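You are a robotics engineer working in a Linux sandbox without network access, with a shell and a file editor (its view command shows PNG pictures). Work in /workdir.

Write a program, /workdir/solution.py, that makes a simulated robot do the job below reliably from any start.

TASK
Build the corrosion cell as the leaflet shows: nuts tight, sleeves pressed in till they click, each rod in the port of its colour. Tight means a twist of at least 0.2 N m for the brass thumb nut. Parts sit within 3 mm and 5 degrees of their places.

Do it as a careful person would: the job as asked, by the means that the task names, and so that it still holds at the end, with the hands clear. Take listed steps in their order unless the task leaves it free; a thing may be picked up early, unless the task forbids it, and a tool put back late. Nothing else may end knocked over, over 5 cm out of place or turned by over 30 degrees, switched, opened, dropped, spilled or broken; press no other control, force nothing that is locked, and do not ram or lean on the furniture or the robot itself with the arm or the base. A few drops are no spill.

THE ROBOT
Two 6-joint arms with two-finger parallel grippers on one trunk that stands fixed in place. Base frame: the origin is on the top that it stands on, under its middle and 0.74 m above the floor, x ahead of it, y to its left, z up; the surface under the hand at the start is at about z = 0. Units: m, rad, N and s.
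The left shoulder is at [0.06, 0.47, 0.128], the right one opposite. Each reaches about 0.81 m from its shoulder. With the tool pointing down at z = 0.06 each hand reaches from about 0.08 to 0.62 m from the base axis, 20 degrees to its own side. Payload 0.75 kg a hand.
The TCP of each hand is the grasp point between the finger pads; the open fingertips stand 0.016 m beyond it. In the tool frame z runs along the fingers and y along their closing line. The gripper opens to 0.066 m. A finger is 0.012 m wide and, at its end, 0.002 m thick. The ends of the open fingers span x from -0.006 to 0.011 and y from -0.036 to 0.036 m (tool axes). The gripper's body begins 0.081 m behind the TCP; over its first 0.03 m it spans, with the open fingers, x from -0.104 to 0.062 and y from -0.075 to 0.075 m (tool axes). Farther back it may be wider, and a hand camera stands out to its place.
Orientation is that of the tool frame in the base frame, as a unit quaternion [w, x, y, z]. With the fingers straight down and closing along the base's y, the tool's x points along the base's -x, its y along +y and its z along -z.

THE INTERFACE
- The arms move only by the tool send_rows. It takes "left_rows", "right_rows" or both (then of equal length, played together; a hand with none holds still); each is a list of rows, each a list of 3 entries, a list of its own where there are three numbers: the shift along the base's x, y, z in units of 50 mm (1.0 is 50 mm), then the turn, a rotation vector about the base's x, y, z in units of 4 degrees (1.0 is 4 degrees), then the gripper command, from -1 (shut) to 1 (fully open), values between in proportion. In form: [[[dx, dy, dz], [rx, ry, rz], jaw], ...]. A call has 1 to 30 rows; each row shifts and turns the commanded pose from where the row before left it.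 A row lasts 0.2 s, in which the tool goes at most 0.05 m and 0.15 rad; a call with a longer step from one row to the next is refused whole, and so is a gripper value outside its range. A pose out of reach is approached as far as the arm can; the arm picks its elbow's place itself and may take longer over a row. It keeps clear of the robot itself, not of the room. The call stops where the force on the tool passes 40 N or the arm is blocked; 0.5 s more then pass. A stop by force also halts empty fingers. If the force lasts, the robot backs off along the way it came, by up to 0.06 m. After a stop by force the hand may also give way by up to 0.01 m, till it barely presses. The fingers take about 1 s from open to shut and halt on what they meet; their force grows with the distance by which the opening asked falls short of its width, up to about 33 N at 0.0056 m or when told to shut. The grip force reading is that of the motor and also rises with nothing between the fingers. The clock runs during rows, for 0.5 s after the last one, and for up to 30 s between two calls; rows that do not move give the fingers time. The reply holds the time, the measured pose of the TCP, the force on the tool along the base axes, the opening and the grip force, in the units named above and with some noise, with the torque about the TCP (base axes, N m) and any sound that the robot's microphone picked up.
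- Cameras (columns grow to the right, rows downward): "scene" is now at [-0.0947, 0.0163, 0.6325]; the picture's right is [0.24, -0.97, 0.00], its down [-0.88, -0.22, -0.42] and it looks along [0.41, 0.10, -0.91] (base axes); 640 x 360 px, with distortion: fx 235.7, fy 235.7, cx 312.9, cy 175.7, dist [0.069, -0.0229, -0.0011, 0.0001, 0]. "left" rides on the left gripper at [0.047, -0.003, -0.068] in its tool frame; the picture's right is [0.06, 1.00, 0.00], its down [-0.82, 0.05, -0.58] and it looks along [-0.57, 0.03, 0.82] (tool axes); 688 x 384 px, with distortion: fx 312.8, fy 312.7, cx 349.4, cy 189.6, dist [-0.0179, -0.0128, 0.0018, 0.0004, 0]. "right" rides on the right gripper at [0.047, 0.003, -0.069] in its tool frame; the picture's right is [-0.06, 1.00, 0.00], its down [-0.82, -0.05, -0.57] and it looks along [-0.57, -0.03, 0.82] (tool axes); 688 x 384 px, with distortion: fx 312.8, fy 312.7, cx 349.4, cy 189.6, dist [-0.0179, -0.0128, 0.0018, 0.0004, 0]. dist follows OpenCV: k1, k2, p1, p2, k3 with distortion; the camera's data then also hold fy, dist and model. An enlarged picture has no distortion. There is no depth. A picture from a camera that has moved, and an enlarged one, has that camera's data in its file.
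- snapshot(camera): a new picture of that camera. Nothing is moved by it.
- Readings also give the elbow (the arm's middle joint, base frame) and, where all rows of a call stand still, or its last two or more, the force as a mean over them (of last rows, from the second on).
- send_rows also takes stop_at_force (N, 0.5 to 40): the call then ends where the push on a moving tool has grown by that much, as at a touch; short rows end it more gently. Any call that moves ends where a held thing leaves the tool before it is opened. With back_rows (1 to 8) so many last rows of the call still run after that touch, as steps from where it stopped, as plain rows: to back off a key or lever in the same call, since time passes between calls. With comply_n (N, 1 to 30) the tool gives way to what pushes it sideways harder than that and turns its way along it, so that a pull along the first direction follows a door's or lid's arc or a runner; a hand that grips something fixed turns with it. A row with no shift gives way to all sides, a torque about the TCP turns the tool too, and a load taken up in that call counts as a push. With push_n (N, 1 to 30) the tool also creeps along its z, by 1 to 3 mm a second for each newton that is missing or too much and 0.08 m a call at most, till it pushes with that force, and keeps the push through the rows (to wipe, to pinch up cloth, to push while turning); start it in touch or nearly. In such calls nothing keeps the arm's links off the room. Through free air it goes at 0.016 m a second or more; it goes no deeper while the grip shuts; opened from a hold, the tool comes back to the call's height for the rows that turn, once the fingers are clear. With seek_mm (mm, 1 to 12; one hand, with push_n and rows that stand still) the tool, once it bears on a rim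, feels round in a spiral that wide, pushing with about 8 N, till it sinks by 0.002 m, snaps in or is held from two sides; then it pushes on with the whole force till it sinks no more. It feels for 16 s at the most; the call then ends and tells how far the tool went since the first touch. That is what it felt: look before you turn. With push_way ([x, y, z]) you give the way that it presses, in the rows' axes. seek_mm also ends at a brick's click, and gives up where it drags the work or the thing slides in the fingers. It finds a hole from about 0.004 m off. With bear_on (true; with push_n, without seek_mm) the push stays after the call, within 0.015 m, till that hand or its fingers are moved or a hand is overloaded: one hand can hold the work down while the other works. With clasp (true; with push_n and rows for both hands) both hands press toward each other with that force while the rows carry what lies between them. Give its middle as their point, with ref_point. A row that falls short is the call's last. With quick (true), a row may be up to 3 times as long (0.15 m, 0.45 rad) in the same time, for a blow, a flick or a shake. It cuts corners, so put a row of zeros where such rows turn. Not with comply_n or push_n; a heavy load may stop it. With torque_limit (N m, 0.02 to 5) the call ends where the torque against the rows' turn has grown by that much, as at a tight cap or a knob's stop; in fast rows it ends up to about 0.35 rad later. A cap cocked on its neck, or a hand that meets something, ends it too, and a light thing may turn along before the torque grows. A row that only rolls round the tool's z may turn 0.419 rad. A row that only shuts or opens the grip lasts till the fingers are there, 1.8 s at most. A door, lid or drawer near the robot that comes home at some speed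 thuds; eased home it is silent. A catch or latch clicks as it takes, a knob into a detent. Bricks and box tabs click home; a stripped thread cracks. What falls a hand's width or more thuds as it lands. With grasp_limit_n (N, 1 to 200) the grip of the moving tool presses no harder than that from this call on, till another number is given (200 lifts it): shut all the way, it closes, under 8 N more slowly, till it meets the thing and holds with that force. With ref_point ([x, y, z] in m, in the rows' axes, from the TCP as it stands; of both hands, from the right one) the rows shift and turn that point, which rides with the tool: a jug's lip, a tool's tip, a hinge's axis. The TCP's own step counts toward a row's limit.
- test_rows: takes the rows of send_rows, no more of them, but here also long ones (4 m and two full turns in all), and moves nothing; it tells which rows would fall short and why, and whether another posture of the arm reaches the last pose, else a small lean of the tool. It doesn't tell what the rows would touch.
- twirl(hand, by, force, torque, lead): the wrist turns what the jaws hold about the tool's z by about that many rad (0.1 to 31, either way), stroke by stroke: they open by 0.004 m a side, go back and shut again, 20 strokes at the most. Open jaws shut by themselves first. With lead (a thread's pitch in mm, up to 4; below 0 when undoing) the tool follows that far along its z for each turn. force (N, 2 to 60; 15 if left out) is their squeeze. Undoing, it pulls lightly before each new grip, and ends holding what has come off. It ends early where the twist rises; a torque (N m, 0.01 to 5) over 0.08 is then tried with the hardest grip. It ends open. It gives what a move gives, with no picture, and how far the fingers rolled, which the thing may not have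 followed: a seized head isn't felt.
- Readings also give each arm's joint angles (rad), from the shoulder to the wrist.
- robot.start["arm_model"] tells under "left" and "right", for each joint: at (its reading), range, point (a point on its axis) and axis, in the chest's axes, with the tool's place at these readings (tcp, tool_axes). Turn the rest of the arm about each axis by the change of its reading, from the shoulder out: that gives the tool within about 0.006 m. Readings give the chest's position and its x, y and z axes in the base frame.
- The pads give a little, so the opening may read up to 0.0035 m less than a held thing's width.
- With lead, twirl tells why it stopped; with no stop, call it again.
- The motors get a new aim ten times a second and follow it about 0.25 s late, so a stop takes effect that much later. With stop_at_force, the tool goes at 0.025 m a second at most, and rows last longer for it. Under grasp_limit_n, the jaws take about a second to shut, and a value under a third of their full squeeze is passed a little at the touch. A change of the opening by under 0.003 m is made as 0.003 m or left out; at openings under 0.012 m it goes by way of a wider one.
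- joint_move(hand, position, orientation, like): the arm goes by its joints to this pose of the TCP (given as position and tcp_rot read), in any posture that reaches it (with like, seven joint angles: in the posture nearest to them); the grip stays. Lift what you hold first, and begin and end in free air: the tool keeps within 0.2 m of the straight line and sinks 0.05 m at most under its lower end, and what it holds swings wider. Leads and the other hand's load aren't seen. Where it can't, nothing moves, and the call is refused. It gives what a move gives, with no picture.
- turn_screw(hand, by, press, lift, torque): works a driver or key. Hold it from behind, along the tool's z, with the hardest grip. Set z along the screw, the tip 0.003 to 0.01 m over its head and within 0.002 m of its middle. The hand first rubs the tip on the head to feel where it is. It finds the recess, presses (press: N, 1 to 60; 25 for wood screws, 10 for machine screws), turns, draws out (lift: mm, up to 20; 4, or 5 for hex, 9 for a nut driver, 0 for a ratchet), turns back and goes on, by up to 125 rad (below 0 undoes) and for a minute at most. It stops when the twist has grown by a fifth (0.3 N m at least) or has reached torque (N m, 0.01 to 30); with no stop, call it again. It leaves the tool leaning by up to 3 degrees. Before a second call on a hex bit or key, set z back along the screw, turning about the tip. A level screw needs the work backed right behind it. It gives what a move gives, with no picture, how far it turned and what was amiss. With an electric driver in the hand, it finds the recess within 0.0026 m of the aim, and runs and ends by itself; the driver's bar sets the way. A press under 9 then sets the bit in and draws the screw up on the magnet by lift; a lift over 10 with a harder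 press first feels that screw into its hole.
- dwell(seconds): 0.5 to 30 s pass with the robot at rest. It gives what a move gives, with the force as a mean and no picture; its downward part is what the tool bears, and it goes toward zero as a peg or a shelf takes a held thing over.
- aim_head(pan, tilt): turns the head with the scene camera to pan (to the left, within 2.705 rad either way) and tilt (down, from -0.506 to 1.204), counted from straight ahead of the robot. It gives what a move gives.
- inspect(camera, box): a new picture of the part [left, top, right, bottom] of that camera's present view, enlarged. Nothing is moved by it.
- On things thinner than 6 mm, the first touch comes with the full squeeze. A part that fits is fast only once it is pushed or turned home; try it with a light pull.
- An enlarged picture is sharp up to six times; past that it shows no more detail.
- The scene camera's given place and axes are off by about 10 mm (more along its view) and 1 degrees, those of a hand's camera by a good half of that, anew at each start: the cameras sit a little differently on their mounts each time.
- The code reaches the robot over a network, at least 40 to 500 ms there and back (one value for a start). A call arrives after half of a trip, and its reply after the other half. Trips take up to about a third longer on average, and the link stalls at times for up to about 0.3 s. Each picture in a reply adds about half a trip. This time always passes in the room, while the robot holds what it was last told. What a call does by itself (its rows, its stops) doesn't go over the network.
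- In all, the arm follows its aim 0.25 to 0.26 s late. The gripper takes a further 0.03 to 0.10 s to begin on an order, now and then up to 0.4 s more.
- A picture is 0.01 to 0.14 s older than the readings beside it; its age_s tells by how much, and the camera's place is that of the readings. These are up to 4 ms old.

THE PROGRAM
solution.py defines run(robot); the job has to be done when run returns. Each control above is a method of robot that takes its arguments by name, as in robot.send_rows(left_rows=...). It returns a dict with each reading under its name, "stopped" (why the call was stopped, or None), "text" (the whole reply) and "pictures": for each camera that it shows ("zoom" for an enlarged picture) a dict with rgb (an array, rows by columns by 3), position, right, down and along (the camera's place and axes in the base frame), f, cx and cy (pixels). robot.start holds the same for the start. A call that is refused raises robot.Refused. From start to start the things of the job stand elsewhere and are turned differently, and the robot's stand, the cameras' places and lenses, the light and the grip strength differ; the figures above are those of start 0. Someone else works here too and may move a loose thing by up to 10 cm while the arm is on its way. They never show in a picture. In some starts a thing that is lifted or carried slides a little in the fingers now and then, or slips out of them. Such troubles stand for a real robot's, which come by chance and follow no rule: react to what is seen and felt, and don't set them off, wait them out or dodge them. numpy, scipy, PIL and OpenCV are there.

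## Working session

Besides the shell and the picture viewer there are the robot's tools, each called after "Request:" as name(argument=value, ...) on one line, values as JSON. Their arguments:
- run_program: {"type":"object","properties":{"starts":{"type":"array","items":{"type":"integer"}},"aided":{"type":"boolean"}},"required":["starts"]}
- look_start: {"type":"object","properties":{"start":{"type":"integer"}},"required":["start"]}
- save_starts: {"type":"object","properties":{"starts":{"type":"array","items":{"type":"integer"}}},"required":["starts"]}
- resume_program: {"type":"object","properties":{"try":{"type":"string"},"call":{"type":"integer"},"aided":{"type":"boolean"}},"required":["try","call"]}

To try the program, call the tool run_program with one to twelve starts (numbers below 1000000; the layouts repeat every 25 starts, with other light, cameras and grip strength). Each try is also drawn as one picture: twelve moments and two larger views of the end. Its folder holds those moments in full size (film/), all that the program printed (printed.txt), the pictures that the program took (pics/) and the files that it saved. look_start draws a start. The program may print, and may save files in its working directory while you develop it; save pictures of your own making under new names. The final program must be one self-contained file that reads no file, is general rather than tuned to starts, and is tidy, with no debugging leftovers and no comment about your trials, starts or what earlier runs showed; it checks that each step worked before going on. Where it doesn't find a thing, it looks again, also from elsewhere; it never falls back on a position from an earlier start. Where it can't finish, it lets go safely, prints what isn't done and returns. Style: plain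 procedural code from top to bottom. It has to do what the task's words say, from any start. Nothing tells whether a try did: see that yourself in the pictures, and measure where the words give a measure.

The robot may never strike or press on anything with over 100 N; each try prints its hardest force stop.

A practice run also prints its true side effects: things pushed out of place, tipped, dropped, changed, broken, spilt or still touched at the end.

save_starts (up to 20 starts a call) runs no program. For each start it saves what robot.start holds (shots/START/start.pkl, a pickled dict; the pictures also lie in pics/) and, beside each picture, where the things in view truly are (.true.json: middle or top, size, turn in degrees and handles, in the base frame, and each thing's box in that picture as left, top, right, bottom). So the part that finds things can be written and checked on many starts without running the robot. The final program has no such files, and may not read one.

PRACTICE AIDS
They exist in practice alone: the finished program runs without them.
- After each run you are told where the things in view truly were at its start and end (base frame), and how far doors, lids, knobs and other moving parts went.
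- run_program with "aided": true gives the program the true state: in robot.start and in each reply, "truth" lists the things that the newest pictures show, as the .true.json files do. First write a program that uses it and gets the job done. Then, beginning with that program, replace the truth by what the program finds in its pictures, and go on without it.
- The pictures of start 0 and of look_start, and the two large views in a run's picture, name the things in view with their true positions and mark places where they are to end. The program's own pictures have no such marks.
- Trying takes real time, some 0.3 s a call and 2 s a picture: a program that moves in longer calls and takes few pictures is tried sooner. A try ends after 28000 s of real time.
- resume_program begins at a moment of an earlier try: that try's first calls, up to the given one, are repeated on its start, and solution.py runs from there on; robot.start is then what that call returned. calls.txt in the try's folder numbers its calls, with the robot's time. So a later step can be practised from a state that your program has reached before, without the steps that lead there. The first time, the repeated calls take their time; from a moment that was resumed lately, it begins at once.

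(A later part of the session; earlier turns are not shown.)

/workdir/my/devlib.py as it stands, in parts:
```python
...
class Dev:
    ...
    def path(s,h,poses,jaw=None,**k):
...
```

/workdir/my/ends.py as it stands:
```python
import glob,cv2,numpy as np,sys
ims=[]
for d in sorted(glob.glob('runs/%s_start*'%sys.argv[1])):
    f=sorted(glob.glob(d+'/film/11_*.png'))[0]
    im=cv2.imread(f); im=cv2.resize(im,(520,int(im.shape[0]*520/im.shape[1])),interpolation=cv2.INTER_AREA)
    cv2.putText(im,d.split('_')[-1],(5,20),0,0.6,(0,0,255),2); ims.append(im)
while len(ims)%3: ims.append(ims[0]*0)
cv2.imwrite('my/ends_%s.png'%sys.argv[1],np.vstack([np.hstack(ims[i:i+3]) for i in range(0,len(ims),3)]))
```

View /workdir/my/ends_079.png

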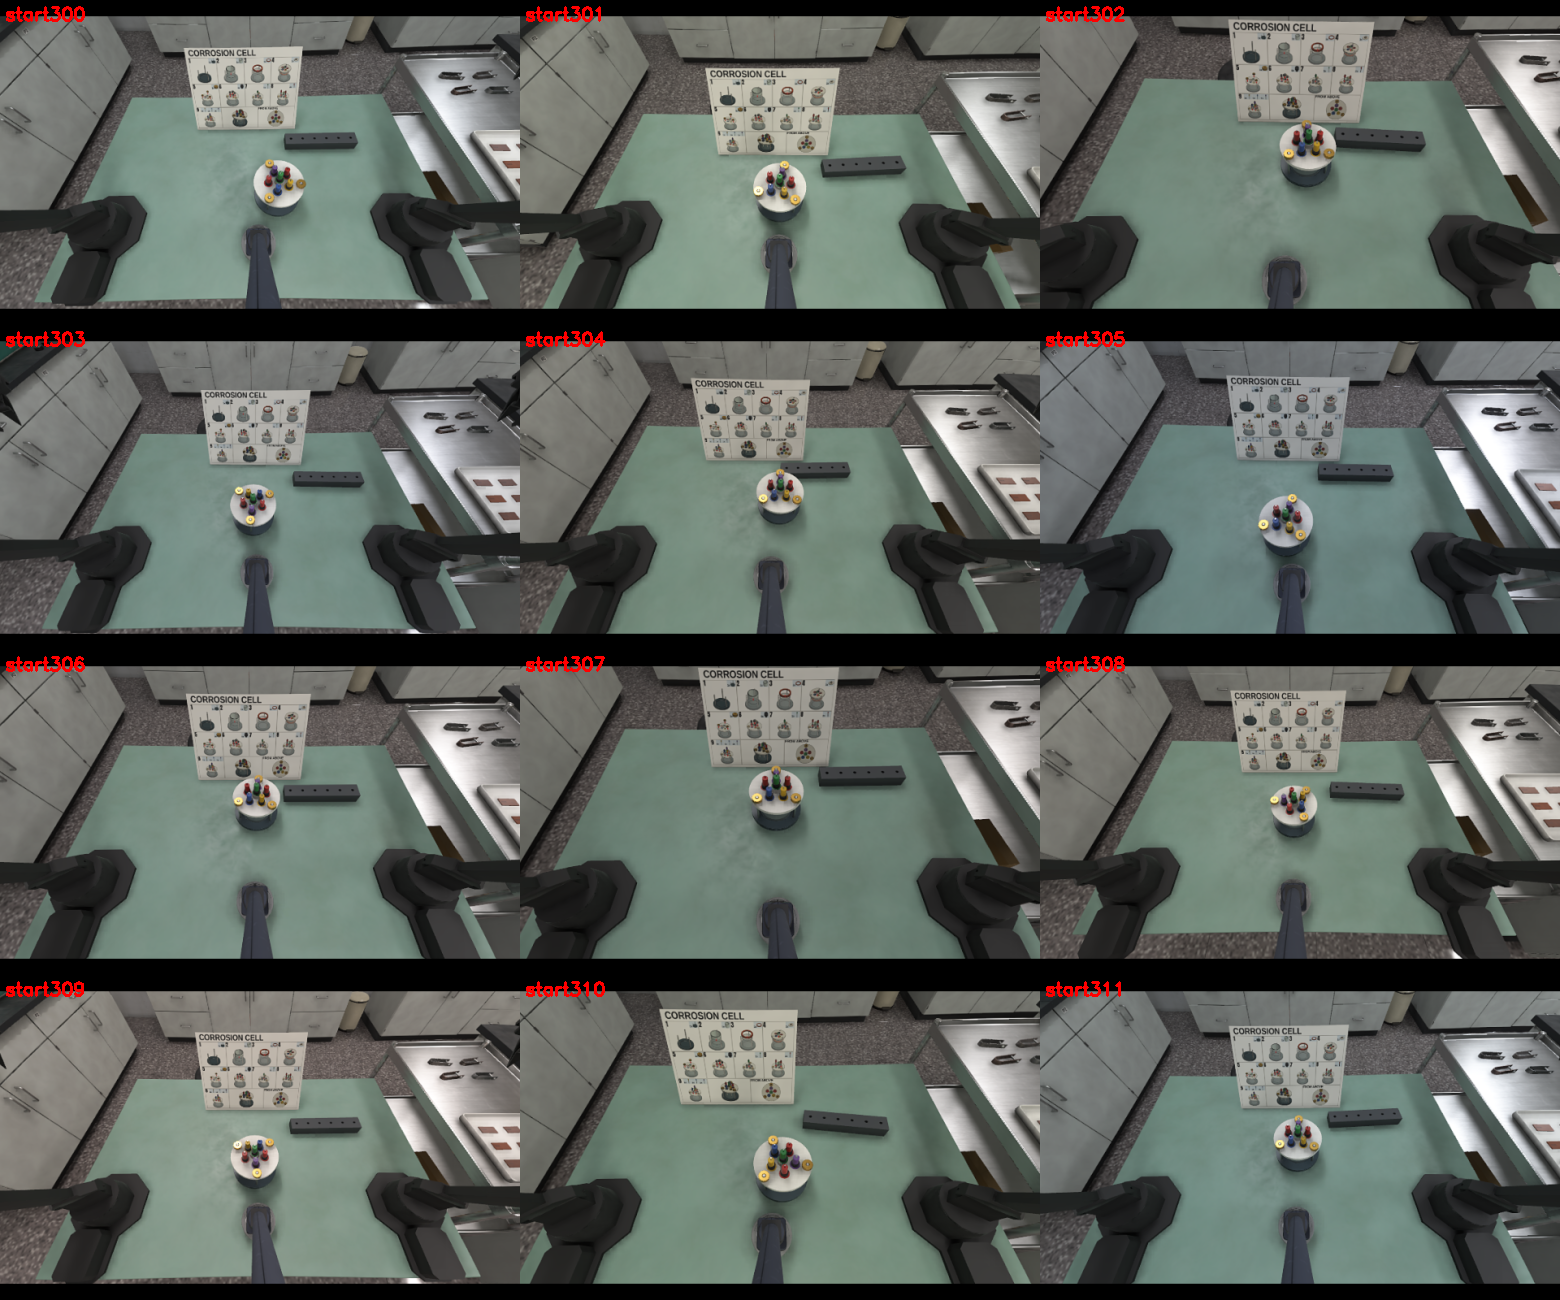

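Request:
run_program(starts=[312,313,314,315,316,317,318,319,320,321,322,324])

```text
start 312: the program ran to its end; ended at 1461 s after 841 calls; force stops 0; side effects: none; picture: runs/080_start312/film.png
truly, at the start (base frame, m): cell stand middle [0.33, -0.05, 0.06], turned -90.0 degrees; glass jar middle [0.213, 0.117, 0.041], turned -96.0 degrees; orange rim gasket middle [0.406, 0.12, 0.006], turned -66.0 degrees; white cell lid middle [0.312, 0.323, 0.014], turned 29.0 degrees; green specimen rod middle [0.411, -0.336, 0.077], turned -88.0 degrees; purple gas tube middle [0.414, -0.428, 0.068], turned -88.0 degrees; red graphite rod middle [0.407, -0.198, 0.068], turned -88.0 degrees; red graphite rod middle [0.413, -0.382, 0.068], turned -88.0 degrees; blue reference electrode middle [0.41, -0.29, 0.068], turned -88.0 degrees; yellow temperature probe middle [0.409, -0.244, 0.068], turned -88.0 degrees; brass thumb nut middle [0.327, -0.422, 0.008], turned -8.0 degrees; brass thumb nut middle [0.479, -0.281, 0.008], turned -179.0 degrees; brass thumb nut middle [0.441, -0.076, 0.008], turned -104.0 degrees; black port sleeve middle [0.209, -0.465, 0.012], turned 168.0 degrees; black port sleeve middle [0.202, -0.012, 0.012], turned 102.0 degrees; black port sleeve middle [0.097, -0.225, 0.012], turned -125.0 degrees
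truly, at the end (base frame, m): cell stand middle [0.33, -0.051, 0.06], turned -91.0 degrees; glass jar middle [0.329, -0.051, 0.05], turned -55.0 degrees; white cell lid middle [0.33, -0.052, 0.108], turned -91.0 degrees; green specimen rod middle [0.33, -0.052, 0.101], turned -114.0 degrees; purple gas tube middle [0.363, -0.052, 0.092], turned -109.0 degrees; red graphite rod middle [0.34, -0.02, 0.092], turned -108.0 degrees; red graphite rod middle [0.339, -0.083, 0.092], turned 86.0 degrees; blue reference electrode middle [0.303, -0.032, 0.092], turned -124.0 degrees; yellow temperature probe middle [0.303, -0.071, 0.092], turned -139.0 degrees; brass thumb nut middle [0.395, -0.052, 0.111], turned -94.0 degrees; brass thumb nut middle [0.292, -0.104, 0.111], turned -163.0 degrees; brass thumb nut middle [0.293, 0.002, 0.111], turned 29.0 degrees; black port sleeve middle [0.33, -0.052, 0.125], turned -89.0 degrees; black port sleeve middle [0.363, -0.052, 0.107], turned 180.0 degrees; black port sleeve middle [0.339, -0.083, 0.107], turned -126.0 degrees; black port sleeve middle [0.303, -0.032, 0.107], turned -173.0 degrees
The cell is built.

start 313: the program ran to its end; ended at 2006 s after 935 calls; force stops 0; side effects: none; picture: runs/080_start313/film.png
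truly, at the start (base frame, m): cell stand middle [0.33, 0.0, 0.06], turned -90.0 degrees; glass jar middle [0.15, 0.142, 0.041], turned -61.0 degrees; orange rim gasket middle [0.391, 0.158, 0.006], turned -80.0 degrees; white cell lid middle [0.369, 0.351, 0.014], turned -45.0 degrees; green specimen rod middle [0.413, -0.28, 0.077], turned -82.0 degrees; purple gas tube middle [0.426, -0.371, 0.068], turned -82.0 degrees; red graphite rod middle [0.393, -0.143, 0.068], turned -82.0 degrees; red graphite rod middle [0.419, -0.325, 0.068], turned -82.0 degrees; blue reference electrode middle [0.406, -0.234, 0.068], turned -82.0 degrees; yellow temperature probe middle [0.4, -0.189, 0.068], turned -82.0 degrees; brass thumb nut middle [0.453, 0.028, 0.008], turned -74.0 degrees; brass thumb nut middle [0.568, -0.234, 0.008], turned -37.0 degrees; brass thumb nut middle [0.305, -0.174, 0.008], turned 173.0 degrees; black port sleeve middle [0.155, -0.004, 0.012], turned 126.0 degrees; black port sleeve middle [0.276, -0.385, 0.012], turned 156.0 degrees; black port sleeve middle [0.276, -0.29, 0.012], turned 116.0 degrees
truly, at the end (base frame, m): cell stand middle [0.33, -0.002, 0.06], turned -91.0 degrees; glass jar middle [0.33, -0.001, 0.05], turned -8.0 degrees; white cell lid middle [0.33, -0.002, 0.108], turned -91.0 degrees; green specimen rod middle [0.33, -0.002, 0.101], turned -114.0 degrees; purple gas tube middle [0.363, -0.003, 0.092], turned -79.0 degrees; red graphite rod middle [0.341, 0.029, 0.092], turned 58.0 degrees; red graphite rod middle [0.34, -0.034, 0.092], turned 71.0 degrees; blue reference electrode middle [0.303, 0.017, 0.092], turned -103.0 degrees; yellow temperature probe middle [0.303, -0.021, 0.092], turned -160.0 degrees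; brass thumb nut middle [0.294, 0.052, 0.111], turned -52.0 degrees; brass thumb nut middle [0.292, -0.054, 0.111], turned 79.0 degrees; brass thumb nut middle [0.395, -0.003, 0.111], turned 169.0 degrees; black port sleeve middle [0.304, 0.018, 0.107], turned 124.0 degrees; black port sleeve middle [0.303, -0.021, 0.107], turned -162.0 degrees; black port sleeve middle [0.34, -0.034, 0.107], turned 154.0 degrees; black port sleeve middle [0.363, -0.003, 0.107], turned -175.0 degrees
Trouble: the lid is not where it was
Trouble: the hand has drifted off a nut's axis
The cell is built.

start 314: the program ran to its end; ended at 1838 s after 1055 calls; force stops 0; side effects: none; picture: runs/080_start314/film.png
truly, at the start (base frame, m): cell stand middle [0.386, -0.057, 0.06], turned -3.0 degrees; glass jar middle [0.304, 0.111, 0.041], turned -88.0 degrees; orange rim gasket middle [0.203, -0.014, 0.006], turned 89.0 degrees; white cell lid middle [0.199, 0.282, 0.014], turned -65.0 degrees; green specimen rod middle [0.428, -0.34, 0.077], turned -91.0 degrees; purple gas tube middle [0.427, -0.432, 0.068], turned -91.0 degrees; red graphite rod middle [0.429, -0.202, 0.068], turned -91.0 degrees; red graphite rod middle [0.427, -0.386, 0.068], turned -91.0 degrees; blue reference electrode middle [0.428, -0.294, 0.068], turned -91.0 degrees; yellow temperature probe middle [0.429, -0.248, 0.068], turned -91.0 degrees; brass thumb nut middle [0.545, -0.396, 0.008], turned -123.0 degrees; brass thumb nut middle [0.321, -0.262, 0.008], turned 116.0 degrees; brass thumb nut middle [0.33, -0.469, 0.008], turned 35.0 degrees; black port sleeve middle [0.137, -0.37, 0.012], turned -110.0 degrees; black port sleeve middle [0.55, -0.311, 0.012], turned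 63.0 degrees; black port sleeve middle [0.432, -0.517, 0.012], turned 101.0 degrees
truly, at the end (base frame, m): cell stand middle [0.386, -0.058, 0.06], turned -4.0 degrees; glass jar middle [0.386, -0.059, 0.05], turned -130.0 degrees; white cell lid middle [0.386, -0.058, 0.108], turned -4.0 degrees; green specimen rod middle [0.386, -0.058, 0.101], turned -120.0 degrees; purple gas tube middle [0.388, -0.026, 0.092], turned -17.0 degrees; red graphite rod middle [0.418, -0.05, 0.092], turned -161.0 degrees; red graphite rod middle [0.355, -0.046, 0.092], turned -10.0 degrees; blue reference electrode middle [0.365, -0.083, 0.092], turned -61.0 degrees; yellow temperature probe middle [0.403, -0.086, 0.092], turned -85.0 degrees; brass thumb nut middle [0.437, -0.099, 0.111], turned 47.0 degrees; brass thumb nut middle [0.391, 0.007, 0.111], turned 122.0 degrees; brass thumb nut middle [0.33, -0.092, 0.111], turned 56.0 degrees; black port sleeve middle [0.355, -0.046, 0.107], turned -147.0 degrees; black port sleeve middle [0.386, -0.058, 0.125], turned -165.0 degrees; black port sleeve middle [0.418, -0.05, 0.107], turned 51.0 degrees; black port sleeve middle [0.388, -0.025, 0.107], turned -131.0 degrees
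Trouble: the jar is not where it was
Trouble: the right arm was stopped on its way: stopped in row 7 (right hand): the held thing left the tool; the commanded pose is now the measured one
Trouble: the left hand does not get to its place
Trouble: the hand has drifted off a nut's axis
Trouble: the sleeve does not lie as it seemed to
Trouble: the sleeve does not lie as it seemed to
The cell is built.

start 315: the program ran to its end; ended at 1588 s after 909 calls; force stops 0; side effects: none; picture: runs/080_start315/film.png
truly, at the start (base frame, m): cell stand middle [0.33, -0.05, 0.06], turned -90.0 degrees; glass jar middle [0.123, -0.102, 0.041], turned 75.0 degrees; orange rim gasket middle [0.343, 0.138, 0.006], turned -153.0 degrees; white cell lid middle [0.386, 0.414, 0.014], turned 152.0 degrees; green specimen rod middle [0.43, -0.323, 0.077], turned -90.0 degrees; purple gas tube middle [0.43, -0.415, 0.068], turned -90.0 degrees; red graphite rod middle [0.43, -0.185, 0.068], turned -90.0 degrees; red graphite rod middle [0.43, -0.369, 0.068], turned -90.0 degrees; blue reference electrode middle [0.43, -0.277, 0.068], turned -90.0 degrees; yellow temperature probe middle [0.43, -0.231, 0.068], turned -90.0 degrees; brass thumb nut middle [0.23, -0.417, 0.008], turned -2.0 degrees; brass thumb nut middle [0.443, -0.098, 0.008], turned 106.0 degrees; brass thumb nut middle [0.287, -0.177, 0.008], turned 54.0 degrees; black port sleeve middle [0.187, 0.051, 0.012], turned -78.0 degrees; black port sleeve middle [0.334, -0.248, 0.012], turned -8.0 degrees; black port sleeve middle [0.238, -0.183, 0.012], turned -142.0 degrees
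truly, at the end (base frame, m): cell stand middle [0.33, -0.051, 0.06], turned -91.0 degrees; glass jar middle [0.331, -0.051, 0.05], turned 37.0 degrees; white cell lid middle [0.33, -0.051, 0.108], turned -91.0 degrees; green specimen rod middle [0.331, -0.051, 0.101], turned -116.0 degrees; purple gas tube middle [0.364, -0.051, 0.092], turned -91.0 degrees; red graphite rod middle [0.341, -0.02, 0.092], turned -111.0 degrees; red graphite rod middle [0.341, -0.082, 0.092], turned 79.0 degrees; blue reference electrode middle [0.304, -0.031, 0.092], turned -125.0 degrees; yellow temperature probe middle [0.304, -0.07, 0.092], turned -145.0 degrees; brass thumb nut middle [0.292, -0.104, 0.111], turned -99.0 degrees; brass thumb nut middle [0.293, 0.003, 0.111], turned -20.0 degrees; brass thumb nut middle [0.395, -0.052, 0.111], turned 4.0 degrees; black port sleeve middle [0.33, -0.051, 0.125], turned -98.0 degrees; black port sleeve middle [0.304, -0.031, 0.107], turned -39.0 degrees; black port sleeve middle [0.303, -0.07, 0.107], turned -93.0 degrees; black port sleeve middle [0.34, -0.082, 0.107], turned 135.0 degrees
Trouble: the sleeve is not where it was
The cell is built.

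start 316: the program ran to its end; ended at 1594 s after 856 calls; force stops 0; side effects: none; picture: runs/080_start316/film.png
truly, at the start (base frame, m): cell stand middle [0.347, -0.042, 0.06], turned -94.0 degrees; glass jar middle [0.422, 0.266, 0.041], turned -3.0 degrees; orange rim gasket middle [0.344, 0.14, 0.006], turned -92.0 degrees; white cell lid middle [0.114, 0.176, 0.014], turned 172.0 degrees; green specimen rod middle [0.414, -0.341, 0.077], turned -95.0 degrees; purple gas tube middle [0.406, -0.433, 0.068], turned -95.0 degrees; red graphite rod middle [0.427, -0.204, 0.068], turned -95.0 degrees; red graphite rod middle [0.41, -0.387, 0.068], turned -95.0 degrees; blue reference electrode middle [0.419, -0.296, 0.068], turned -95.0 degrees; yellow temperature probe middle [0.423, -0.25, 0.068], turned -95.0 degrees; brass thumb nut middle [0.524, -0.354, 0.008], turned 70.0 degrees; brass thumb nut middle [0.336, -0.195, 0.008], turned -166.0 degrees; brass thumb nut middle [0.287, -0.342, 0.008], turned 85.0 degrees; black port sleeve middle [0.207, -0.434, 0.012], turned 27.0 degrees; black port sleeve middle [0.252, -0.271, 0.012], turned -108.0 degrees; black port sleeve middle [0.177, -0.134, 0.012], turned 7.0 degrees
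truly, at the end (base frame, m): cell stand middle [0.347, -0.042, 0.06], turned -94.0 degrees; glass jar middle [0.348, -0.042, 0.05], turned -18.0 degrees; white cell lid middle [0.348, -0.042, 0.108], turned -94.0 degrees; green specimen rod middle [0.348, -0.042, 0.101], turned -115.0 degrees; purple gas tube middle [0.381, -0.044, 0.092], turned -90.0 degrees; red graphite rod middle [0.355, -0.074, 0.092], turned -85.0 degrees; red graphite rod middle [0.36, -0.011, 0.092], turned 56.0 degrees; blue reference electrode middle [0.323, -0.02, 0.092], turned -115.0 degrees; yellow temperature probe middle [0.32, -0.059, 0.092], turned -145.0 degrees; brass thumb nut middle [0.306, -0.092, 0.111], turned -22.0 degrees; brass thumb nut middle [0.412, -0.047, 0.111], turned 154.0 degrees; brass thumb nut middle [0.314, 0.014, 0.111], turned 93.0 degrees; black port sleeve middle [0.381, -0.044, 0.107], turned -175.0 degrees; black port sleeve middle [0.32, -0.059, 0.107], turned -91.0 degrees; black port sleeve middle [0.36, -0.011, 0.107], turned -8.0 degrees; black port sleeve middle [0.355, -0.074, 0.107], turned 84.0 degrees
The cell is built.

start 317: the program ran to its end; ended at 1670 s after 876 calls; force stops 0; side effects: none; picture: runs/080_start317/film.png
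truly, at the start (base frame, m): cell stand middle [0.173, -0.002, 0.06], turned 74.0 degrees; glass jar middle [0.17, 0.181, 0.041], turned -76.0 degrees; orange rim gasket middle [0.329, 0.195, 0.006], turned -87.0 degrees; white cell lid middle [0.262, 0.371, 0.014], turned 69.0 degrees; green specimen rod middle [0.385, -0.3, 0.077], turned -93.0 degrees; purple gas tube middle [0.379, -0.392, 0.068], turned -93.0 degrees; red graphite rod middle [0.392, -0.162, 0.068], turned -93.0 degrees; red graphite rod middle [0.382, -0.346, 0.068], turned -93.0 degrees; blue reference electrode middle [0.387, -0.254, 0.068], turned -93.0 degrees; yellow temperature probe middle [0.39, -0.208, 0.068], turned -93.0 degrees; brass thumb nut middle [0.3, -0.18, 0.008], turned 155.0 degrees; brass thumb nut middle [0.308, -0.473, 0.008], turned -113.0 degrees; brass thumb nut middle [0.323, -0.321, 0.008], turned -89.0 degrees; black port sleeve middle [0.206, -0.232, 0.012], turned -75.0 degrees; black port sleeve middle [0.355, 0.005, 0.012], turned 11.0 degrees; black port sleeve middle [0.317, -0.084, 0.012], turned -123.0 degrees
truly, at the end (base frame, m): cell stand middle [0.172, -0.001, 0.06], turned 73.0 degrees; glass jar middle [0.173, -0.002, 0.05], turned -5.0 degrees; white cell lid middle [0.172, 0.0, 0.108], turned 72.0 degrees; green specimen rod middle [0.172, 0.0, 0.101], turned -86.0 degrees; purple gas tube middle [0.141, 0.009, 0.092], turned -112.0 degrees; red graphite rod middle [0.172, 0.032, 0.092], turned -79.0 degrees; red graphite rod middle [0.153, -0.027, 0.092], turned 67.0 degrees; blue reference electrode middle [0.191, -0.027, 0.092], turned 11.0 degrees; yellow temperature probe middle [0.203, 0.01, 0.092], turned -160.0 degrees; brass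 thumb nut middle [0.11, 0.019, 0.111], turned 65.0 degrees; brass thumb nut middle [0.224, 0.039, 0.111], turned -40.0 degrees; brass thumb nut middle [0.192, -0.062, 0.111], turned 169.0 degrees; black port sleeve middle [0.203, 0.01, 0.107], turned -83.0 degrees; black port sleeve middle [0.172, 0.033, 0.107], turned 28.0 degrees; black port sleeve middle [0.153, -0.027, 0.107], turned -61.0 degrees; black port sleeve middle [0.172, 0.0, 0.125], turned -125.0 degrees
The cell is built.

start 318: the program ran to its end; ended at 1655 s after 868 calls; force stops 0; side effects: none; picture: runs/080_start318/film.png
truly, at the start (base frame, m): cell stand middle [0.268, 0.01, 0.06], turned -86.0 degrees; glass jar middle [0.237, 0.174, 0.041], turned -69.0 degrees; orange rim gasket middle [0.375, 0.165, 0.006], turned -90.0 degrees; white cell lid middle [0.35, 0.397, 0.014], turned -84.0 degrees; green specimen rod middle [0.38, -0.273, 0.077], turned -90.0 degrees; purple gas tube middle [0.38, -0.365, 0.068], turned -90.0 degrees; red graphite rod middle [0.38, -0.135, 0.068], turned -90.0 degrees; red graphite rod middle [0.38, -0.319, 0.068], turned -90.0 degrees; blue reference electrode middle [0.38, -0.227, 0.068], turned -90.0 degrees; yellow temperature probe middle [0.38, -0.181, 0.068], turned -90.0 degrees; brass thumb nut middle [0.514, -0.238, 0.008], turned -142.0 degrees; brass thumb nut middle [0.164, -0.335, 0.008], turned 123.0 degrees; brass thumb nut middle [0.208, -0.408, 0.008], turned 101.0 degrees; black port sleeve middle [0.131, -0.151, 0.012], turned -30.0 degrees; black port sleeve middle [0.585, -0.323, 0.012], turned -136.0 degrees; black port sleeve middle [0.107, 0.022, 0.012], turned 112.0 degrees
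truly, at the end (base frame, m): cell stand middle [0.269, 0.01, 0.06], turned -86.0 degrees; glass jar middle [0.268, 0.011, 0.05], turned -39.0 degrees; white cell lid middle [0.269, 0.01, 0.108], turned -86.0 degrees; green specimen rod middle [0.269, 0.01, 0.101], turned -106.0 degrees; purple gas tube middle [0.302, 0.012, 0.092], turned -96.0 degrees; red graphite rod middle [0.277, 0.042, 0.092], turned -110.0 degrees; red graphite rod middle [0.281, -0.021, 0.092], turned -86.0 degrees; blue reference electrode middle [0.241, 0.028, 0.092], turned -121.0 degrees; yellow temperature probe middle [0.243, -0.011, 0.092], turned -146.0 degrees; brass thumb nut middle [0.235, -0.046, 0.111], turned -162.0 degrees; brass thumb nut middle [0.334, 0.014, 0.111], turned -61.0 degrees; brass thumb nut middle [0.228, 0.06, 0.111], turned -48.0 degrees; black port sleeve middle [0.241, 0.028, 0.107], turned 34.0 degrees; black port sleeve middle [0.302, 0.012, 0.107], turned 43.0 degrees; black port sleeve middle [0.277, 0.042, 0.107], turned -13.0 degrees; black port sleeve middle [0.243, -0.011, 0.107], turned 8.0 degrees
The cell is built.

start 319: the program ran to its end; ended at 1605 s after 942 calls; force stops 0; side effects: none; picture: runs/080_start319/film.png
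truly, at the start (base frame, m): cell stand middle [0.298, 0.0, 0.06], turned -91.0 degrees; glass jar middle [0.11, 0.171, 0.041], turned -2.0 degrees; orange rim gasket middle [0.37, 0.168, 0.006], turned -95.0 degrees; white cell lid middle [0.255, 0.347, 0.014], turned -168.0 degrees; green specimen rod middle [0.365, -0.283, 0.077], turned -91.0 degrees; purple gas tube middle [0.364, -0.375, 0.068], turned -91.0 degrees; red graphite rod middle [0.367, -0.145, 0.068], turned -91.0 degrees; red graphite rod middle [0.365, -0.329, 0.068], turned -91.0 degrees; blue reference electrode middle [0.366, -0.237, 0.068], turned -91.0 degrees; yellow temperature probe middle [0.367, -0.191, 0.068], turned -91.0 degrees; brass thumb nut middle [0.177, -0.122, 0.008], turned -66.0 degrees; brass thumb nut middle [0.183, -0.344, 0.008], turned 8.0 degrees; brass thumb nut middle [0.182, -0.071, 0.008], turned 17.0 degrees; black port sleeve middle [0.221, 0.111, 0.012], turned 126.0 degrees; black port sleeve middle [0.439, -0.347, 0.012], turned 154.0 degrees; black port sleeve middle [0.132, -0.061, 0.012], turned -13.0 degrees
truly, at the end (base frame, m): cell stand middle [0.298, 0.0, 0.06], turned -91.0 degrees; glass jar middle [0.298, 0.0, 0.05], turned 45.0 degrees; white cell lid middle [0.299, 0.0, 0.108], turned -91.0 degrees; green specimen rod middle [0.299, 0.0, 0.101], turned -107.0 degrees; purple gas tube middle [0.332, -0.001, 0.092], turned -102.0 degrees; red graphite rod middle [0.31, 0.031, 0.092], turned -112.0 degrees; red graphite rod middle [0.308, -0.032, 0.092], turned -92.0 degrees; blue reference electrode middle [0.273, 0.02, 0.092], turned -128.0 degrees; yellow temperature probe middle [0.271, -0.019, 0.092], turned -146.0 degrees; brass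 thumb nut middle [0.363, -0.002, 0.111], turned -151.0 degrees; brass thumb nut middle [0.26, -0.053, 0.111], turned -34.0 degrees; brass thumb nut middle [0.262, 0.054, 0.111], turned 130.0 degrees; black port sleeve middle [0.272, 0.02, 0.107], turned -90.0 degrees; black port sleeve middle [0.271, -0.019, 0.107], turned 168.0 degrees; black port sleeve middle [0.31, 0.031, 0.107], turned -29.0 degrees; black port sleeve middle [0.299, 0.0, 0.125], turned 27.0 degrees
The cell is built.

start 320: the program ran to its end; ended at 1614 s after 873 calls; force stops 0; side effects: none; picture: runs/080_start320/film.png
truly, at the start (base frame, m): cell stand middle [0.229, 0.003, 0.06], turned -88.0 degrees; glass jar middle [0.243, 0.158, 0.041], turned -79.0 degrees; orange rim gasket middle [0.375, 0.165, 0.006], turned -90.0 degrees; white cell lid middle [0.325, 0.359, 0.014], turned 40.0 degrees; green specimen rod middle [0.401, -0.315, 0.077], turned -85.0 degrees; purple gas tube middle [0.409, -0.406, 0.068], turned -85.0 degrees; red graphite rod middle [0.389, -0.177, 0.068], turned -85.0 degrees; red graphite rod middle [0.405, -0.361, 0.068], turned -85.0 degrees; blue reference electrode middle [0.397, -0.269, 0.068], turned -85.0 degrees; yellow temperature probe middle [0.393, -0.223, 0.068], turned -85.0 degrees; brass thumb nut middle [0.386, -0.119, 0.008], turned 142.0 degrees; brass thumb nut middle [0.227, -0.156, 0.008], turned -153.0 degrees; brass thumb nut middle [0.21, -0.31, 0.008], turned -40.0 degrees; black port sleeve middle [0.183, -0.25, 0.012], turned 61.0 degrees; black port sleeve middle [0.285, -0.448, 0.012], turned -87.0 degrees; black port sleeve middle [0.095, -0.192, 0.012], turned 165.0 degrees
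truly, at the end (base frame, m): cell stand middle [0.232, 0.007, 0.06], turned -87.0 degrees; glass jar middle [0.232, 0.007, 0.05], turned -47.0 degrees; white cell lid middle [0.232, 0.007, 0.108], turned -87.0 degrees; green specimen rod middle [0.233, 0.007, 0.101], turned -91.0 degrees; purple gas tube middle [0.265, 0.008, 0.092], turned -90.0 degrees; red graphite rod middle [0.241, 0.039, 0.092], turned -101.0 degrees; red graphite rod middle [0.244, -0.024, 0.092], turned 69.0 degrees; blue reference electrode middle [0.205, 0.025, 0.092], turned 14.0 degrees; yellow temperature probe middle [0.207, -0.014, 0.092], turned -146.0 degrees; brass thumb nut middle [0.198, -0.049, 0.111], turned 136.0 degrees; brass thumb nut middle [0.297, 0.01, 0.111], turned -63.0 degrees; brass thumb nut middle [0.192, 0.058, 0.111], turned -68.0 degrees; black port sleeve middle [0.265, 0.008, 0.107], turned 35.0 degrees; black port sleeve middle [0.244, -0.024, 0.107], turned 6.0 degrees; black port sleeve middle [0.207, -0.014, 0.107], turned 154.0 degrees; black port sleeve middle [0.232, 0.007, 0.125], turned 170.0 degrees
Trouble: the lid is not where it was
Trouble: the hand has drifted off a nut's axis
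The cell is built.

start 321: the program ran to its end; ended at 1858 s after 861 calls; force stops 0; side effects: none; picture: runs/080_start321/film.png
truly, at the start (base frame, m): cell stand middle [0.207, -0.081, 0.06], turned 151.0 degrees; glass jar middle [0.206, 0.125, 0.041], turned 99.0 degrees; orange rim gasket middle [0.369, 0.129, 0.006], turned -87.0 degrees; white cell lid middle [0.304, 0.327, 0.014], turned -80.0 degrees; green specimen rod middle [0.451, -0.296, 0.077], turned -92.0 degrees; purple gas tube middle [0.448, -0.388, 0.068], turned -92.0 degrees; red graphite rod middle [0.456, -0.158, 0.068], turned -92.0 degrees; red graphite rod middle [0.449, -0.342, 0.068], turned -92.0 degrees; blue reference electrode middle [0.453, -0.25, 0.068], turned -92.0 degrees; yellow temperature probe middle [0.454, -0.204, 0.068], turned -92.0 degrees; brass thumb nut middle [0.399, -0.015, 0.008], turned -123.0 degrees; brass thumb nut middle [0.222, -0.249, 0.008], turned 149.0 degrees; brass thumb nut middle [0.333, -0.249, 0.008], turned 92.0 degrees; black port sleeve middle [0.362, -0.415, 0.012], turned -86.0 degrees; black port sleeve middle [0.366, -0.144, 0.012], turned 31.0 degrees; black port sleeve middle [0.298, -0.316, 0.012], turned -151.0 degrees
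truly, at the end (base frame, m): cell stand middle [0.207, -0.081, 0.06], turned 150.0 degrees; glass jar middle [0.208, -0.081, 0.05], turned 147.0 degrees; white cell lid middle [0.208, -0.082, 0.108], turned 150.0 degrees; green specimen rod middle [0.207, -0.082, 0.101], turned -108.0 degrees; purple gas tube middle [0.191, -0.11, 0.092], turned -43.0 degrees; red graphite rod middle [0.176, -0.075, 0.092], turned 176.0 degrees; red graphite rod middle [0.23, -0.106, 0.092], turned 94.0 degrees; blue reference electrode middle [0.238, -0.069, 0.092], turned 89.0 degrees; yellow temperature probe middle [0.204, -0.049, 0.092], turned 119.0 degrees; brass thumb nut middle [0.18, -0.023, 0.111], turned -178.0 degrees; brass thumb nut middle [0.175, -0.138, 0.111], turned 91.0 degrees; brass thumb nut middle [0.272, -0.075, 0.111], turned 100.0 degrees; black port sleeve middle [0.238, -0.068, 0.107], turned -32.0 degrees; black port sleeve middle [0.191, -0.11, 0.107], turned -104.0 degrees; black port sleeve middle [0.23, -0.106, 0.107], turned -80.0 degrees; black port sleeve middle [0.175, -0.075, 0.107], turned -98.0 degrees
Trouble: the right arm was stopped on its way: stopped in row 5 (right hand): the held thing left the tool; the commanded pose is now the measured one
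Trouble: the right hand does not get to its place
The cell is built.

start 322: the program ran to its end; ended at 1710 s after 839 calls; force stops 0; side effects: none; picture: runs/080_start322/film.png
truly, at the start (base frame, m): cell stand middle [0.228, -0.056, 0.06], turned 3.0 degrees; glass jar middle [0.24, 0.099, 0.041], turned -84.0 degrees; orange rim gasket middle [0.384, 0.151, 0.006], turned -84.0 degrees; white cell lid middle [0.211, 0.328, 0.014], turned -2.0 degrees; green specimen rod middle [0.418, -0.27, 0.077], turned -89.0 degrees; purple gas tube middle [0.419, -0.362, 0.068], turned -89.0 degrees; red graphite rod middle [0.416, -0.132, 0.068], turned -89.0 degrees; red graphite rod middle [0.419, -0.316, 0.068], turned -89.0 degrees; blue reference electrode middle [0.417, -0.224, 0.068], turned -89.0 degrees; yellow temperature probe middle [0.417, -0.178, 0.068], turned -89.0 degrees; brass thumb nut middle [0.266, -0.306, 0.008], turned -145.0 degrees; brass thumb nut middle [0.083, -0.099, 0.008], turned -159.0 degrees; brass thumb nut middle [0.274, -0.526, 0.008], turned 72.0 degrees; black port sleeve middle [0.26, -0.247, 0.012], turned -134.0 degrees; black port sleeve middle [0.342, -0.409, 0.012], turned -29.0 degrees; black port sleeve middle [0.429, -0.414, 0.012], turned -34.0 degrees
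truly, at the end (base frame, m): cell stand middle [0.227, -0.058, 0.06], turned 3.0 degrees; glass jar middle [0.227, -0.057, 0.05], turned -127.0 degrees; white cell lid middle [0.227, -0.058, 0.108], turned 3.0 degrees; green specimen rod middle [0.227, -0.058, 0.101], turned -90.0 degrees; purple gas tube middle [0.226, -0.025, 0.092], turned -166.0 degrees; red graphite rod middle [0.258, -0.046, 0.092], turned 1.0 degrees; red graphite rod middle [0.195, -0.049, 0.092], turned -163.0 degrees; blue reference electrode middle [0.209, -0.085, 0.092], turned -79.0 degrees; yellow temperature probe middle [0.248, -0.084, 0.092], turned -70.0 degrees; brass thumb nut middle [0.176, -0.098, 0.111], turned -72.0 degrees; brass thumb nut middle [0.224, 0.007, 0.111], turned -133.0 degrees; brass thumb nut middle [0.282, -0.093, 0.111], turned 146.0 degrees; black port sleeve middle [0.209, -0.086, 0.107], turned -125.0 degrees; black port sleeve middle [0.258, -0.046, 0.107], turned 41.0 degrees; black port sleeve middle [0.248, -0.084, 0.107], turned -165.0 degrees; black port sleeve middle [0.195, -0.049, 0.107], turned -111.0 degrees
The cell is built.

start 324: the program ran to its end; ended at 2151 s after 1078 calls; force stops 0; side effects: none; picture: runs/080_start324/film.png
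truly, at the start (base frame, m): cell stand middle [0.358, 0.002, 0.06], turned -92.0 degrees; glass jar middle [0.151, 0.08, 0.041], turned 5.0 degrees; orange rim gasket middle [0.366, 0.177, 0.006], turned 12.0 degrees; white cell lid middle [0.335, 0.407, 0.014], turned -81.0 degrees; green specimen rod middle [0.462, -0.306, 0.077], turned -89.0 degrees; purple gas tube middle [0.463, -0.398, 0.068], turned -89.0 degrees; red graphite rod middle [0.46, -0.168, 0.068], turned -89.0 degrees; red graphite rod middle [0.462, -0.352, 0.068], turned -89.0 degrees; blue reference electrode middle [0.461, -0.26, 0.068], turned -89.0 degrees; yellow temperature probe middle [0.46, -0.214, 0.068], turned -89.0 degrees; brass thumb nut middle [0.564, -0.235, 0.008], turned 26.0 degrees; brass thumb nut middle [0.128, -0.136, 0.008], turned -155.0 degrees; brass thumb nut middle [0.266, -0.176, 0.008], turned 171.0 degrees; black port sleeve middle [0.477, -0.018, 0.012], turned 116.0 degrees; black port sleeve middle [0.301, -0.43, 0.012], turned -22.0 degrees; black port sleeve middle [0.381, -0.176, 0.012], turned 87.0 degrees
truly, at the end (base frame, m): cell stand middle [0.358, 0.004, 0.06], turned -91.0 degrees; glass jar middle [0.358, 0.004, 0.05], turned 71.0 degrees; white cell lid middle [0.359, 0.003, 0.108], turned -91.0 degrees; green specimen rod middle [0.359, 0.004, 0.101], turned 54.0 degrees; purple gas tube middle [0.392, 0.002, 0.092], turned 29.0 degrees; red graphite rod middle [0.369, 0.034, 0.092], turned 49.0 degrees; red graphite rod middle [0.368, -0.029, 0.092], turned 68.0 degrees; blue reference electrode middle [0.332, 0.023, 0.092], turned -101.0 degrees; yellow temperature probe middle [0.331, -0.016, 0.092], turned -156.0 degrees; brass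 thumb nut middle [0.423, 0.003, 0.111], turned -50.0 degrees; brass thumb nut middle [0.322, 0.057, 0.111], turned -119.0 degrees; brass thumb nut middle [0.32, -0.049, 0.111], turned 28.0 degrees; black port sleeve middle [0.332, 0.023, 0.107], turned 43.0 degrees; black port sleeve middle [0.359, 0.003, 0.125], turned 31.0 degrees; black port sleeve middle [0.332, -0.016, 0.107], turned -53.0 degrees; black port sleeve middle [0.368, -0.028, 0.107], turned 147.0 degrees
Trouble: the nut is not where it was
The cell is built.
```

```bash
cd /workdir; python3 my/ends.py 080; cmp solution.py runs/080_start324/solution.py && echo same; for s in 314 321; do echo == $s; ls runs/080_start$s/film; ls runs/080_start$s/pics | grep scene.png | tr '\n' ' '; echo; done; cat runs/080_start314/pics/$(ls runs/080_start314/pics | grep scene.json | sed -n 3p) | head -c 600; awk '{print $4}' runs/080_start314/calls.txt | sort | uniq -c
```

```text
same
== 314
00_0s.png
01_69s.png
02_113s.png
03_193s.png
04_309s.png
05_434s.png
06_648s.png
07_846s.png
08_1046s.png
09_1287s.png
10_1505s.png
11_1838s.png
000_scene.png 012_scene.png 083_scene.png 102_scene.png 284_scene.png 
== 321
00_0s.png
01_57s.png
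02_127s.png
03_172s.png
04_299s.png
05_429s.png
06_661s.png
07_907s.png
08_1123s.png
09_1314s.png
10_1623s.png
11_1858s.png
000_scene.png 012_scene.png 085_scene.png 115_scene.png 
{"position": [-0.0822, 0.0001, 0.6421], "right": [0.0014, -1.0, 0.0], "down": [-0.8411, -0.0011, -0.5409], "along": [0.5409, 0.0007, -0.8411], "f": 253.9, "cx": 312.9, "cy": 175.7, "fy": 253.8, "dist": [0.069, -0.0229, -0.0011, 0.0001, 0], "model": "radial", "age_s": 0.1}      1 aim_head
    233 inspect
      9 joint_move
    725 send_rows
     87 snapshot
```

View /workdir/my/ends_080.png

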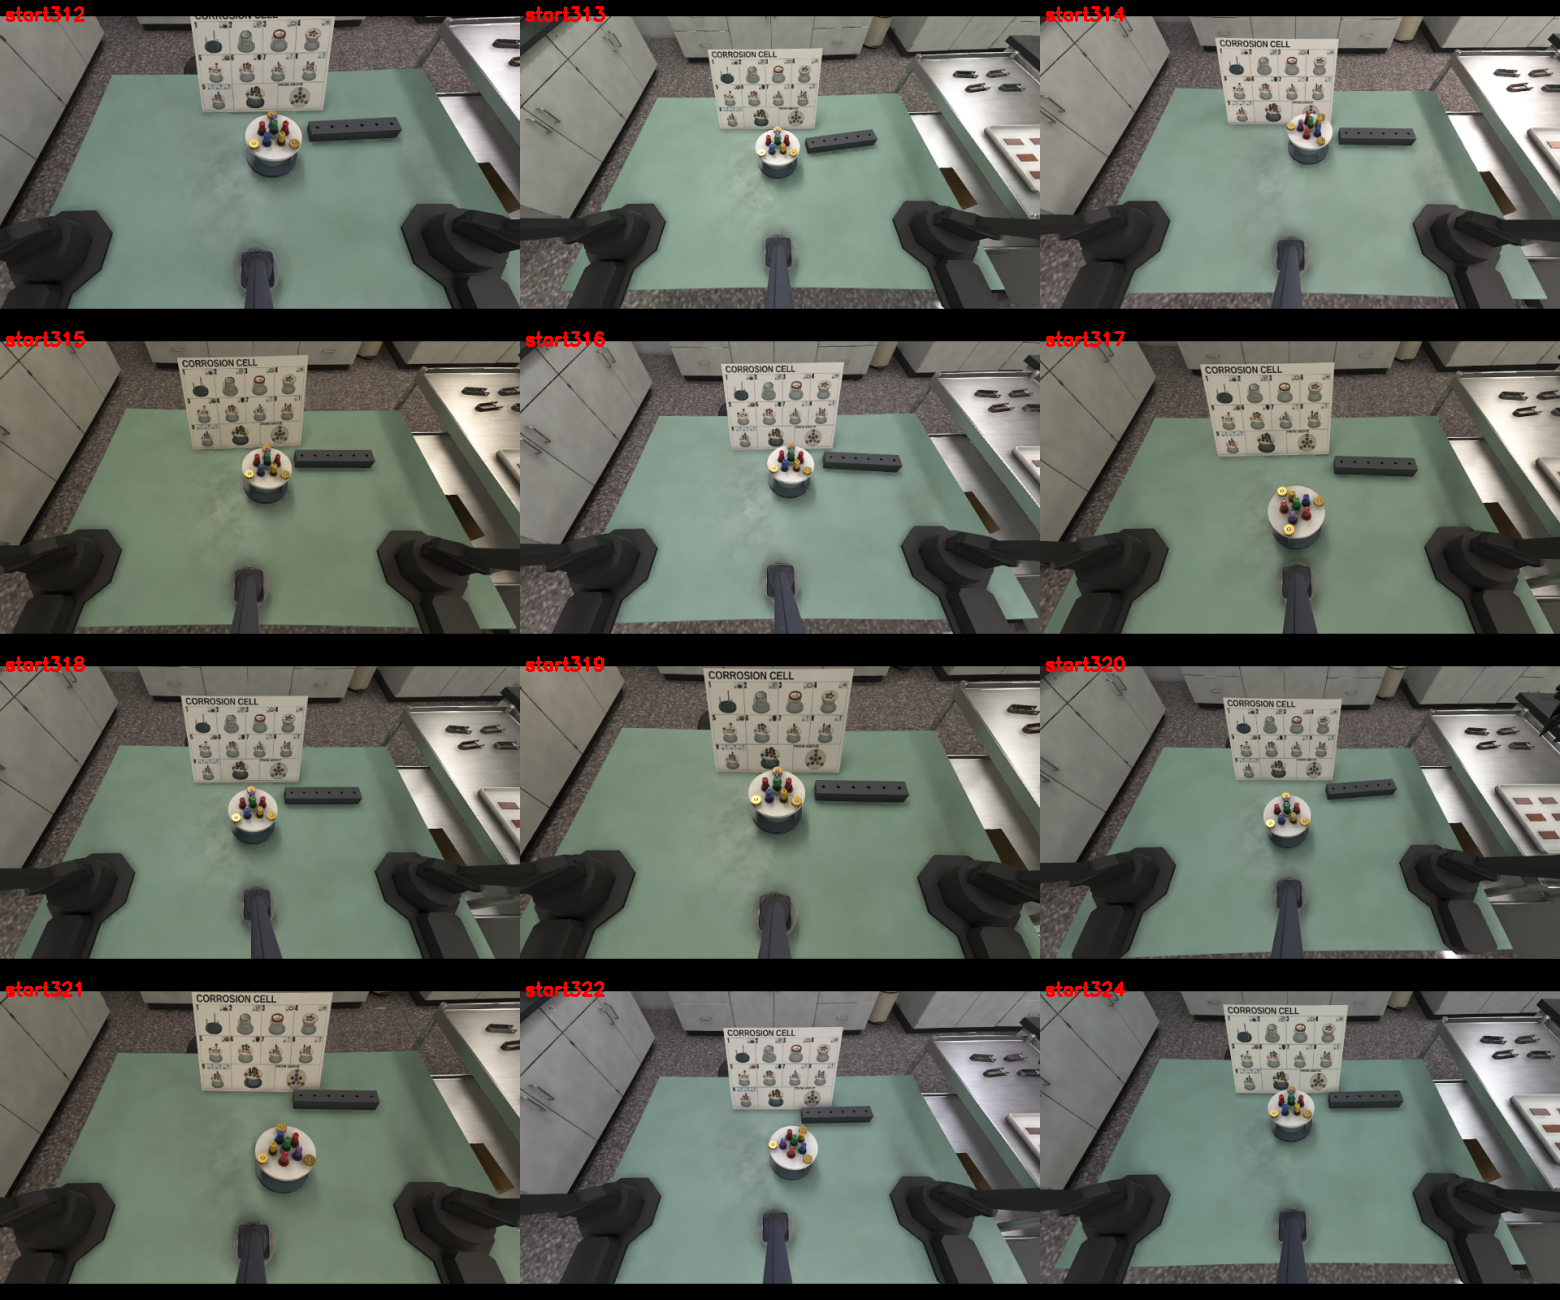

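```bash
cd /workdir && python3 - <<'E'
import glob,cv2,numpy as np,os,re
def strip(d,n,back=5):
    fs=[f for f in sorted(glob.glob(d+'/pics/*.png')) if int(os.path.basename(f).split('_')[0])<n and ('right' in f or 'zoom' in f)]
    fs=fs[-back:]+[d+'/pics/%03d_scene.png'%n]
    ims=[]
    for f in fs:
        im=cv2.resize(cv2.imread(f),(380,214),interpolation=cv2.INTER_AREA); cv2.putText(im,d[-3:]+' '+os.path.basename(f),(4,16),0,0.5,(0,0,255),1); ims.append(im)
    return np.hstack(ims[-4:])
rows=[strip('runs/080_start314',102),strip('runs/080_start314',284),strip('runs/080_start321',115)]
cv2.imwrite('my/slips_080.png',np.vstack(rows))
E
```

```text
(no output)
```

View /workdir/my/slips_080.png

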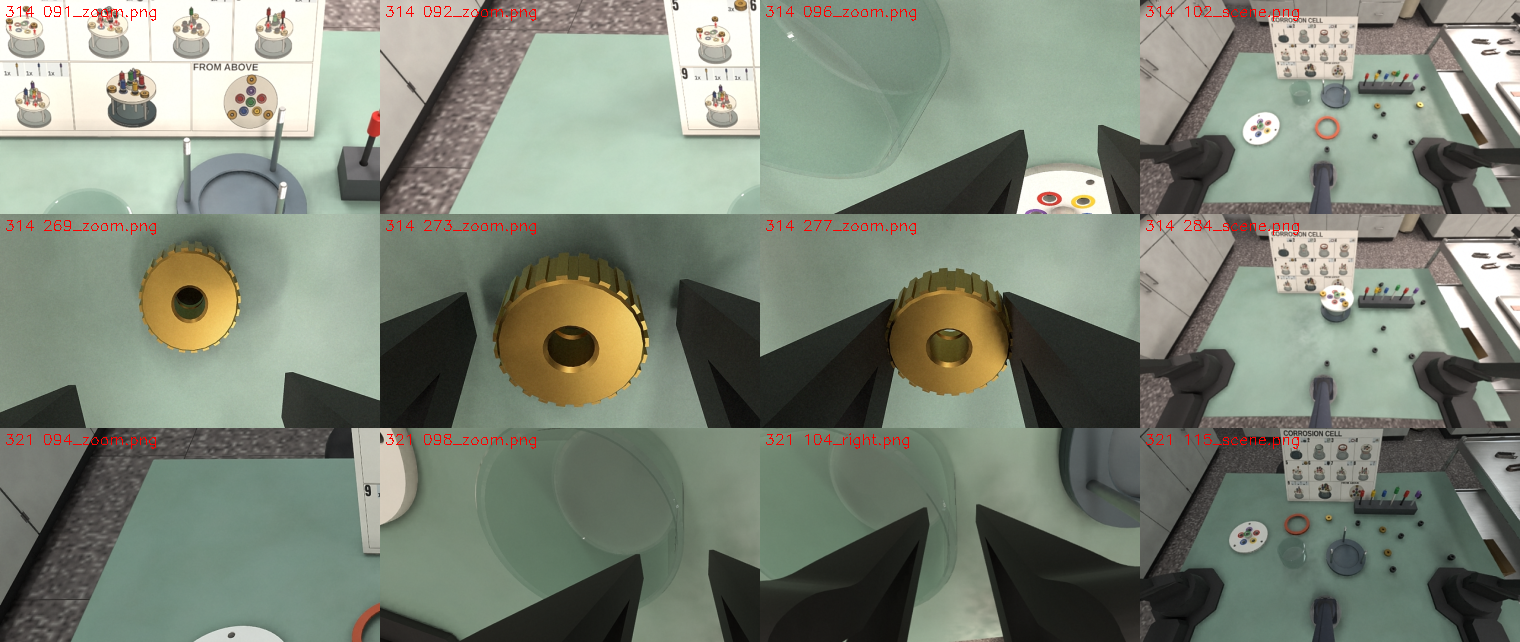

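```bash
cd /workdir && python3 - <<'E'
import glob,cv2,numpy as np,os
d='runs/080_start314'
fs=[f for f in sorted(glob.glob(d+'/pics/*zoom.png'),key=lambda f:int(os.path.basename(f).split('_')[0]))]
num=lambda f:int(os.path.basename(f).split('_')[0])
def sheet(fs,name,cols=8,w=200,h=113):
    ims=[]
    for f in fs:
        im=cv2.resize(cv2.imread(f),(w,h),interpolation=cv2.INTER_AREA); cv2.putText(im,str(num(f)),(3,14),0,0.5,(0,0,255),1); ims.append(im)
    while len(ims)%cols: ims.append(ims[0]*0)
    cv2.imwrite(name,np.vstack([np.hstack(ims[i:i+cols]) for i in range(0,len(ims),cols)]))
sel=[f for f in fs if 277<=num(f)<=310]+[f for f in fs if 600<=num(f)<=880]
print(len(sel)); sheet(sel[:104],'my/sheet_314.png')
E
```

```text
83
```

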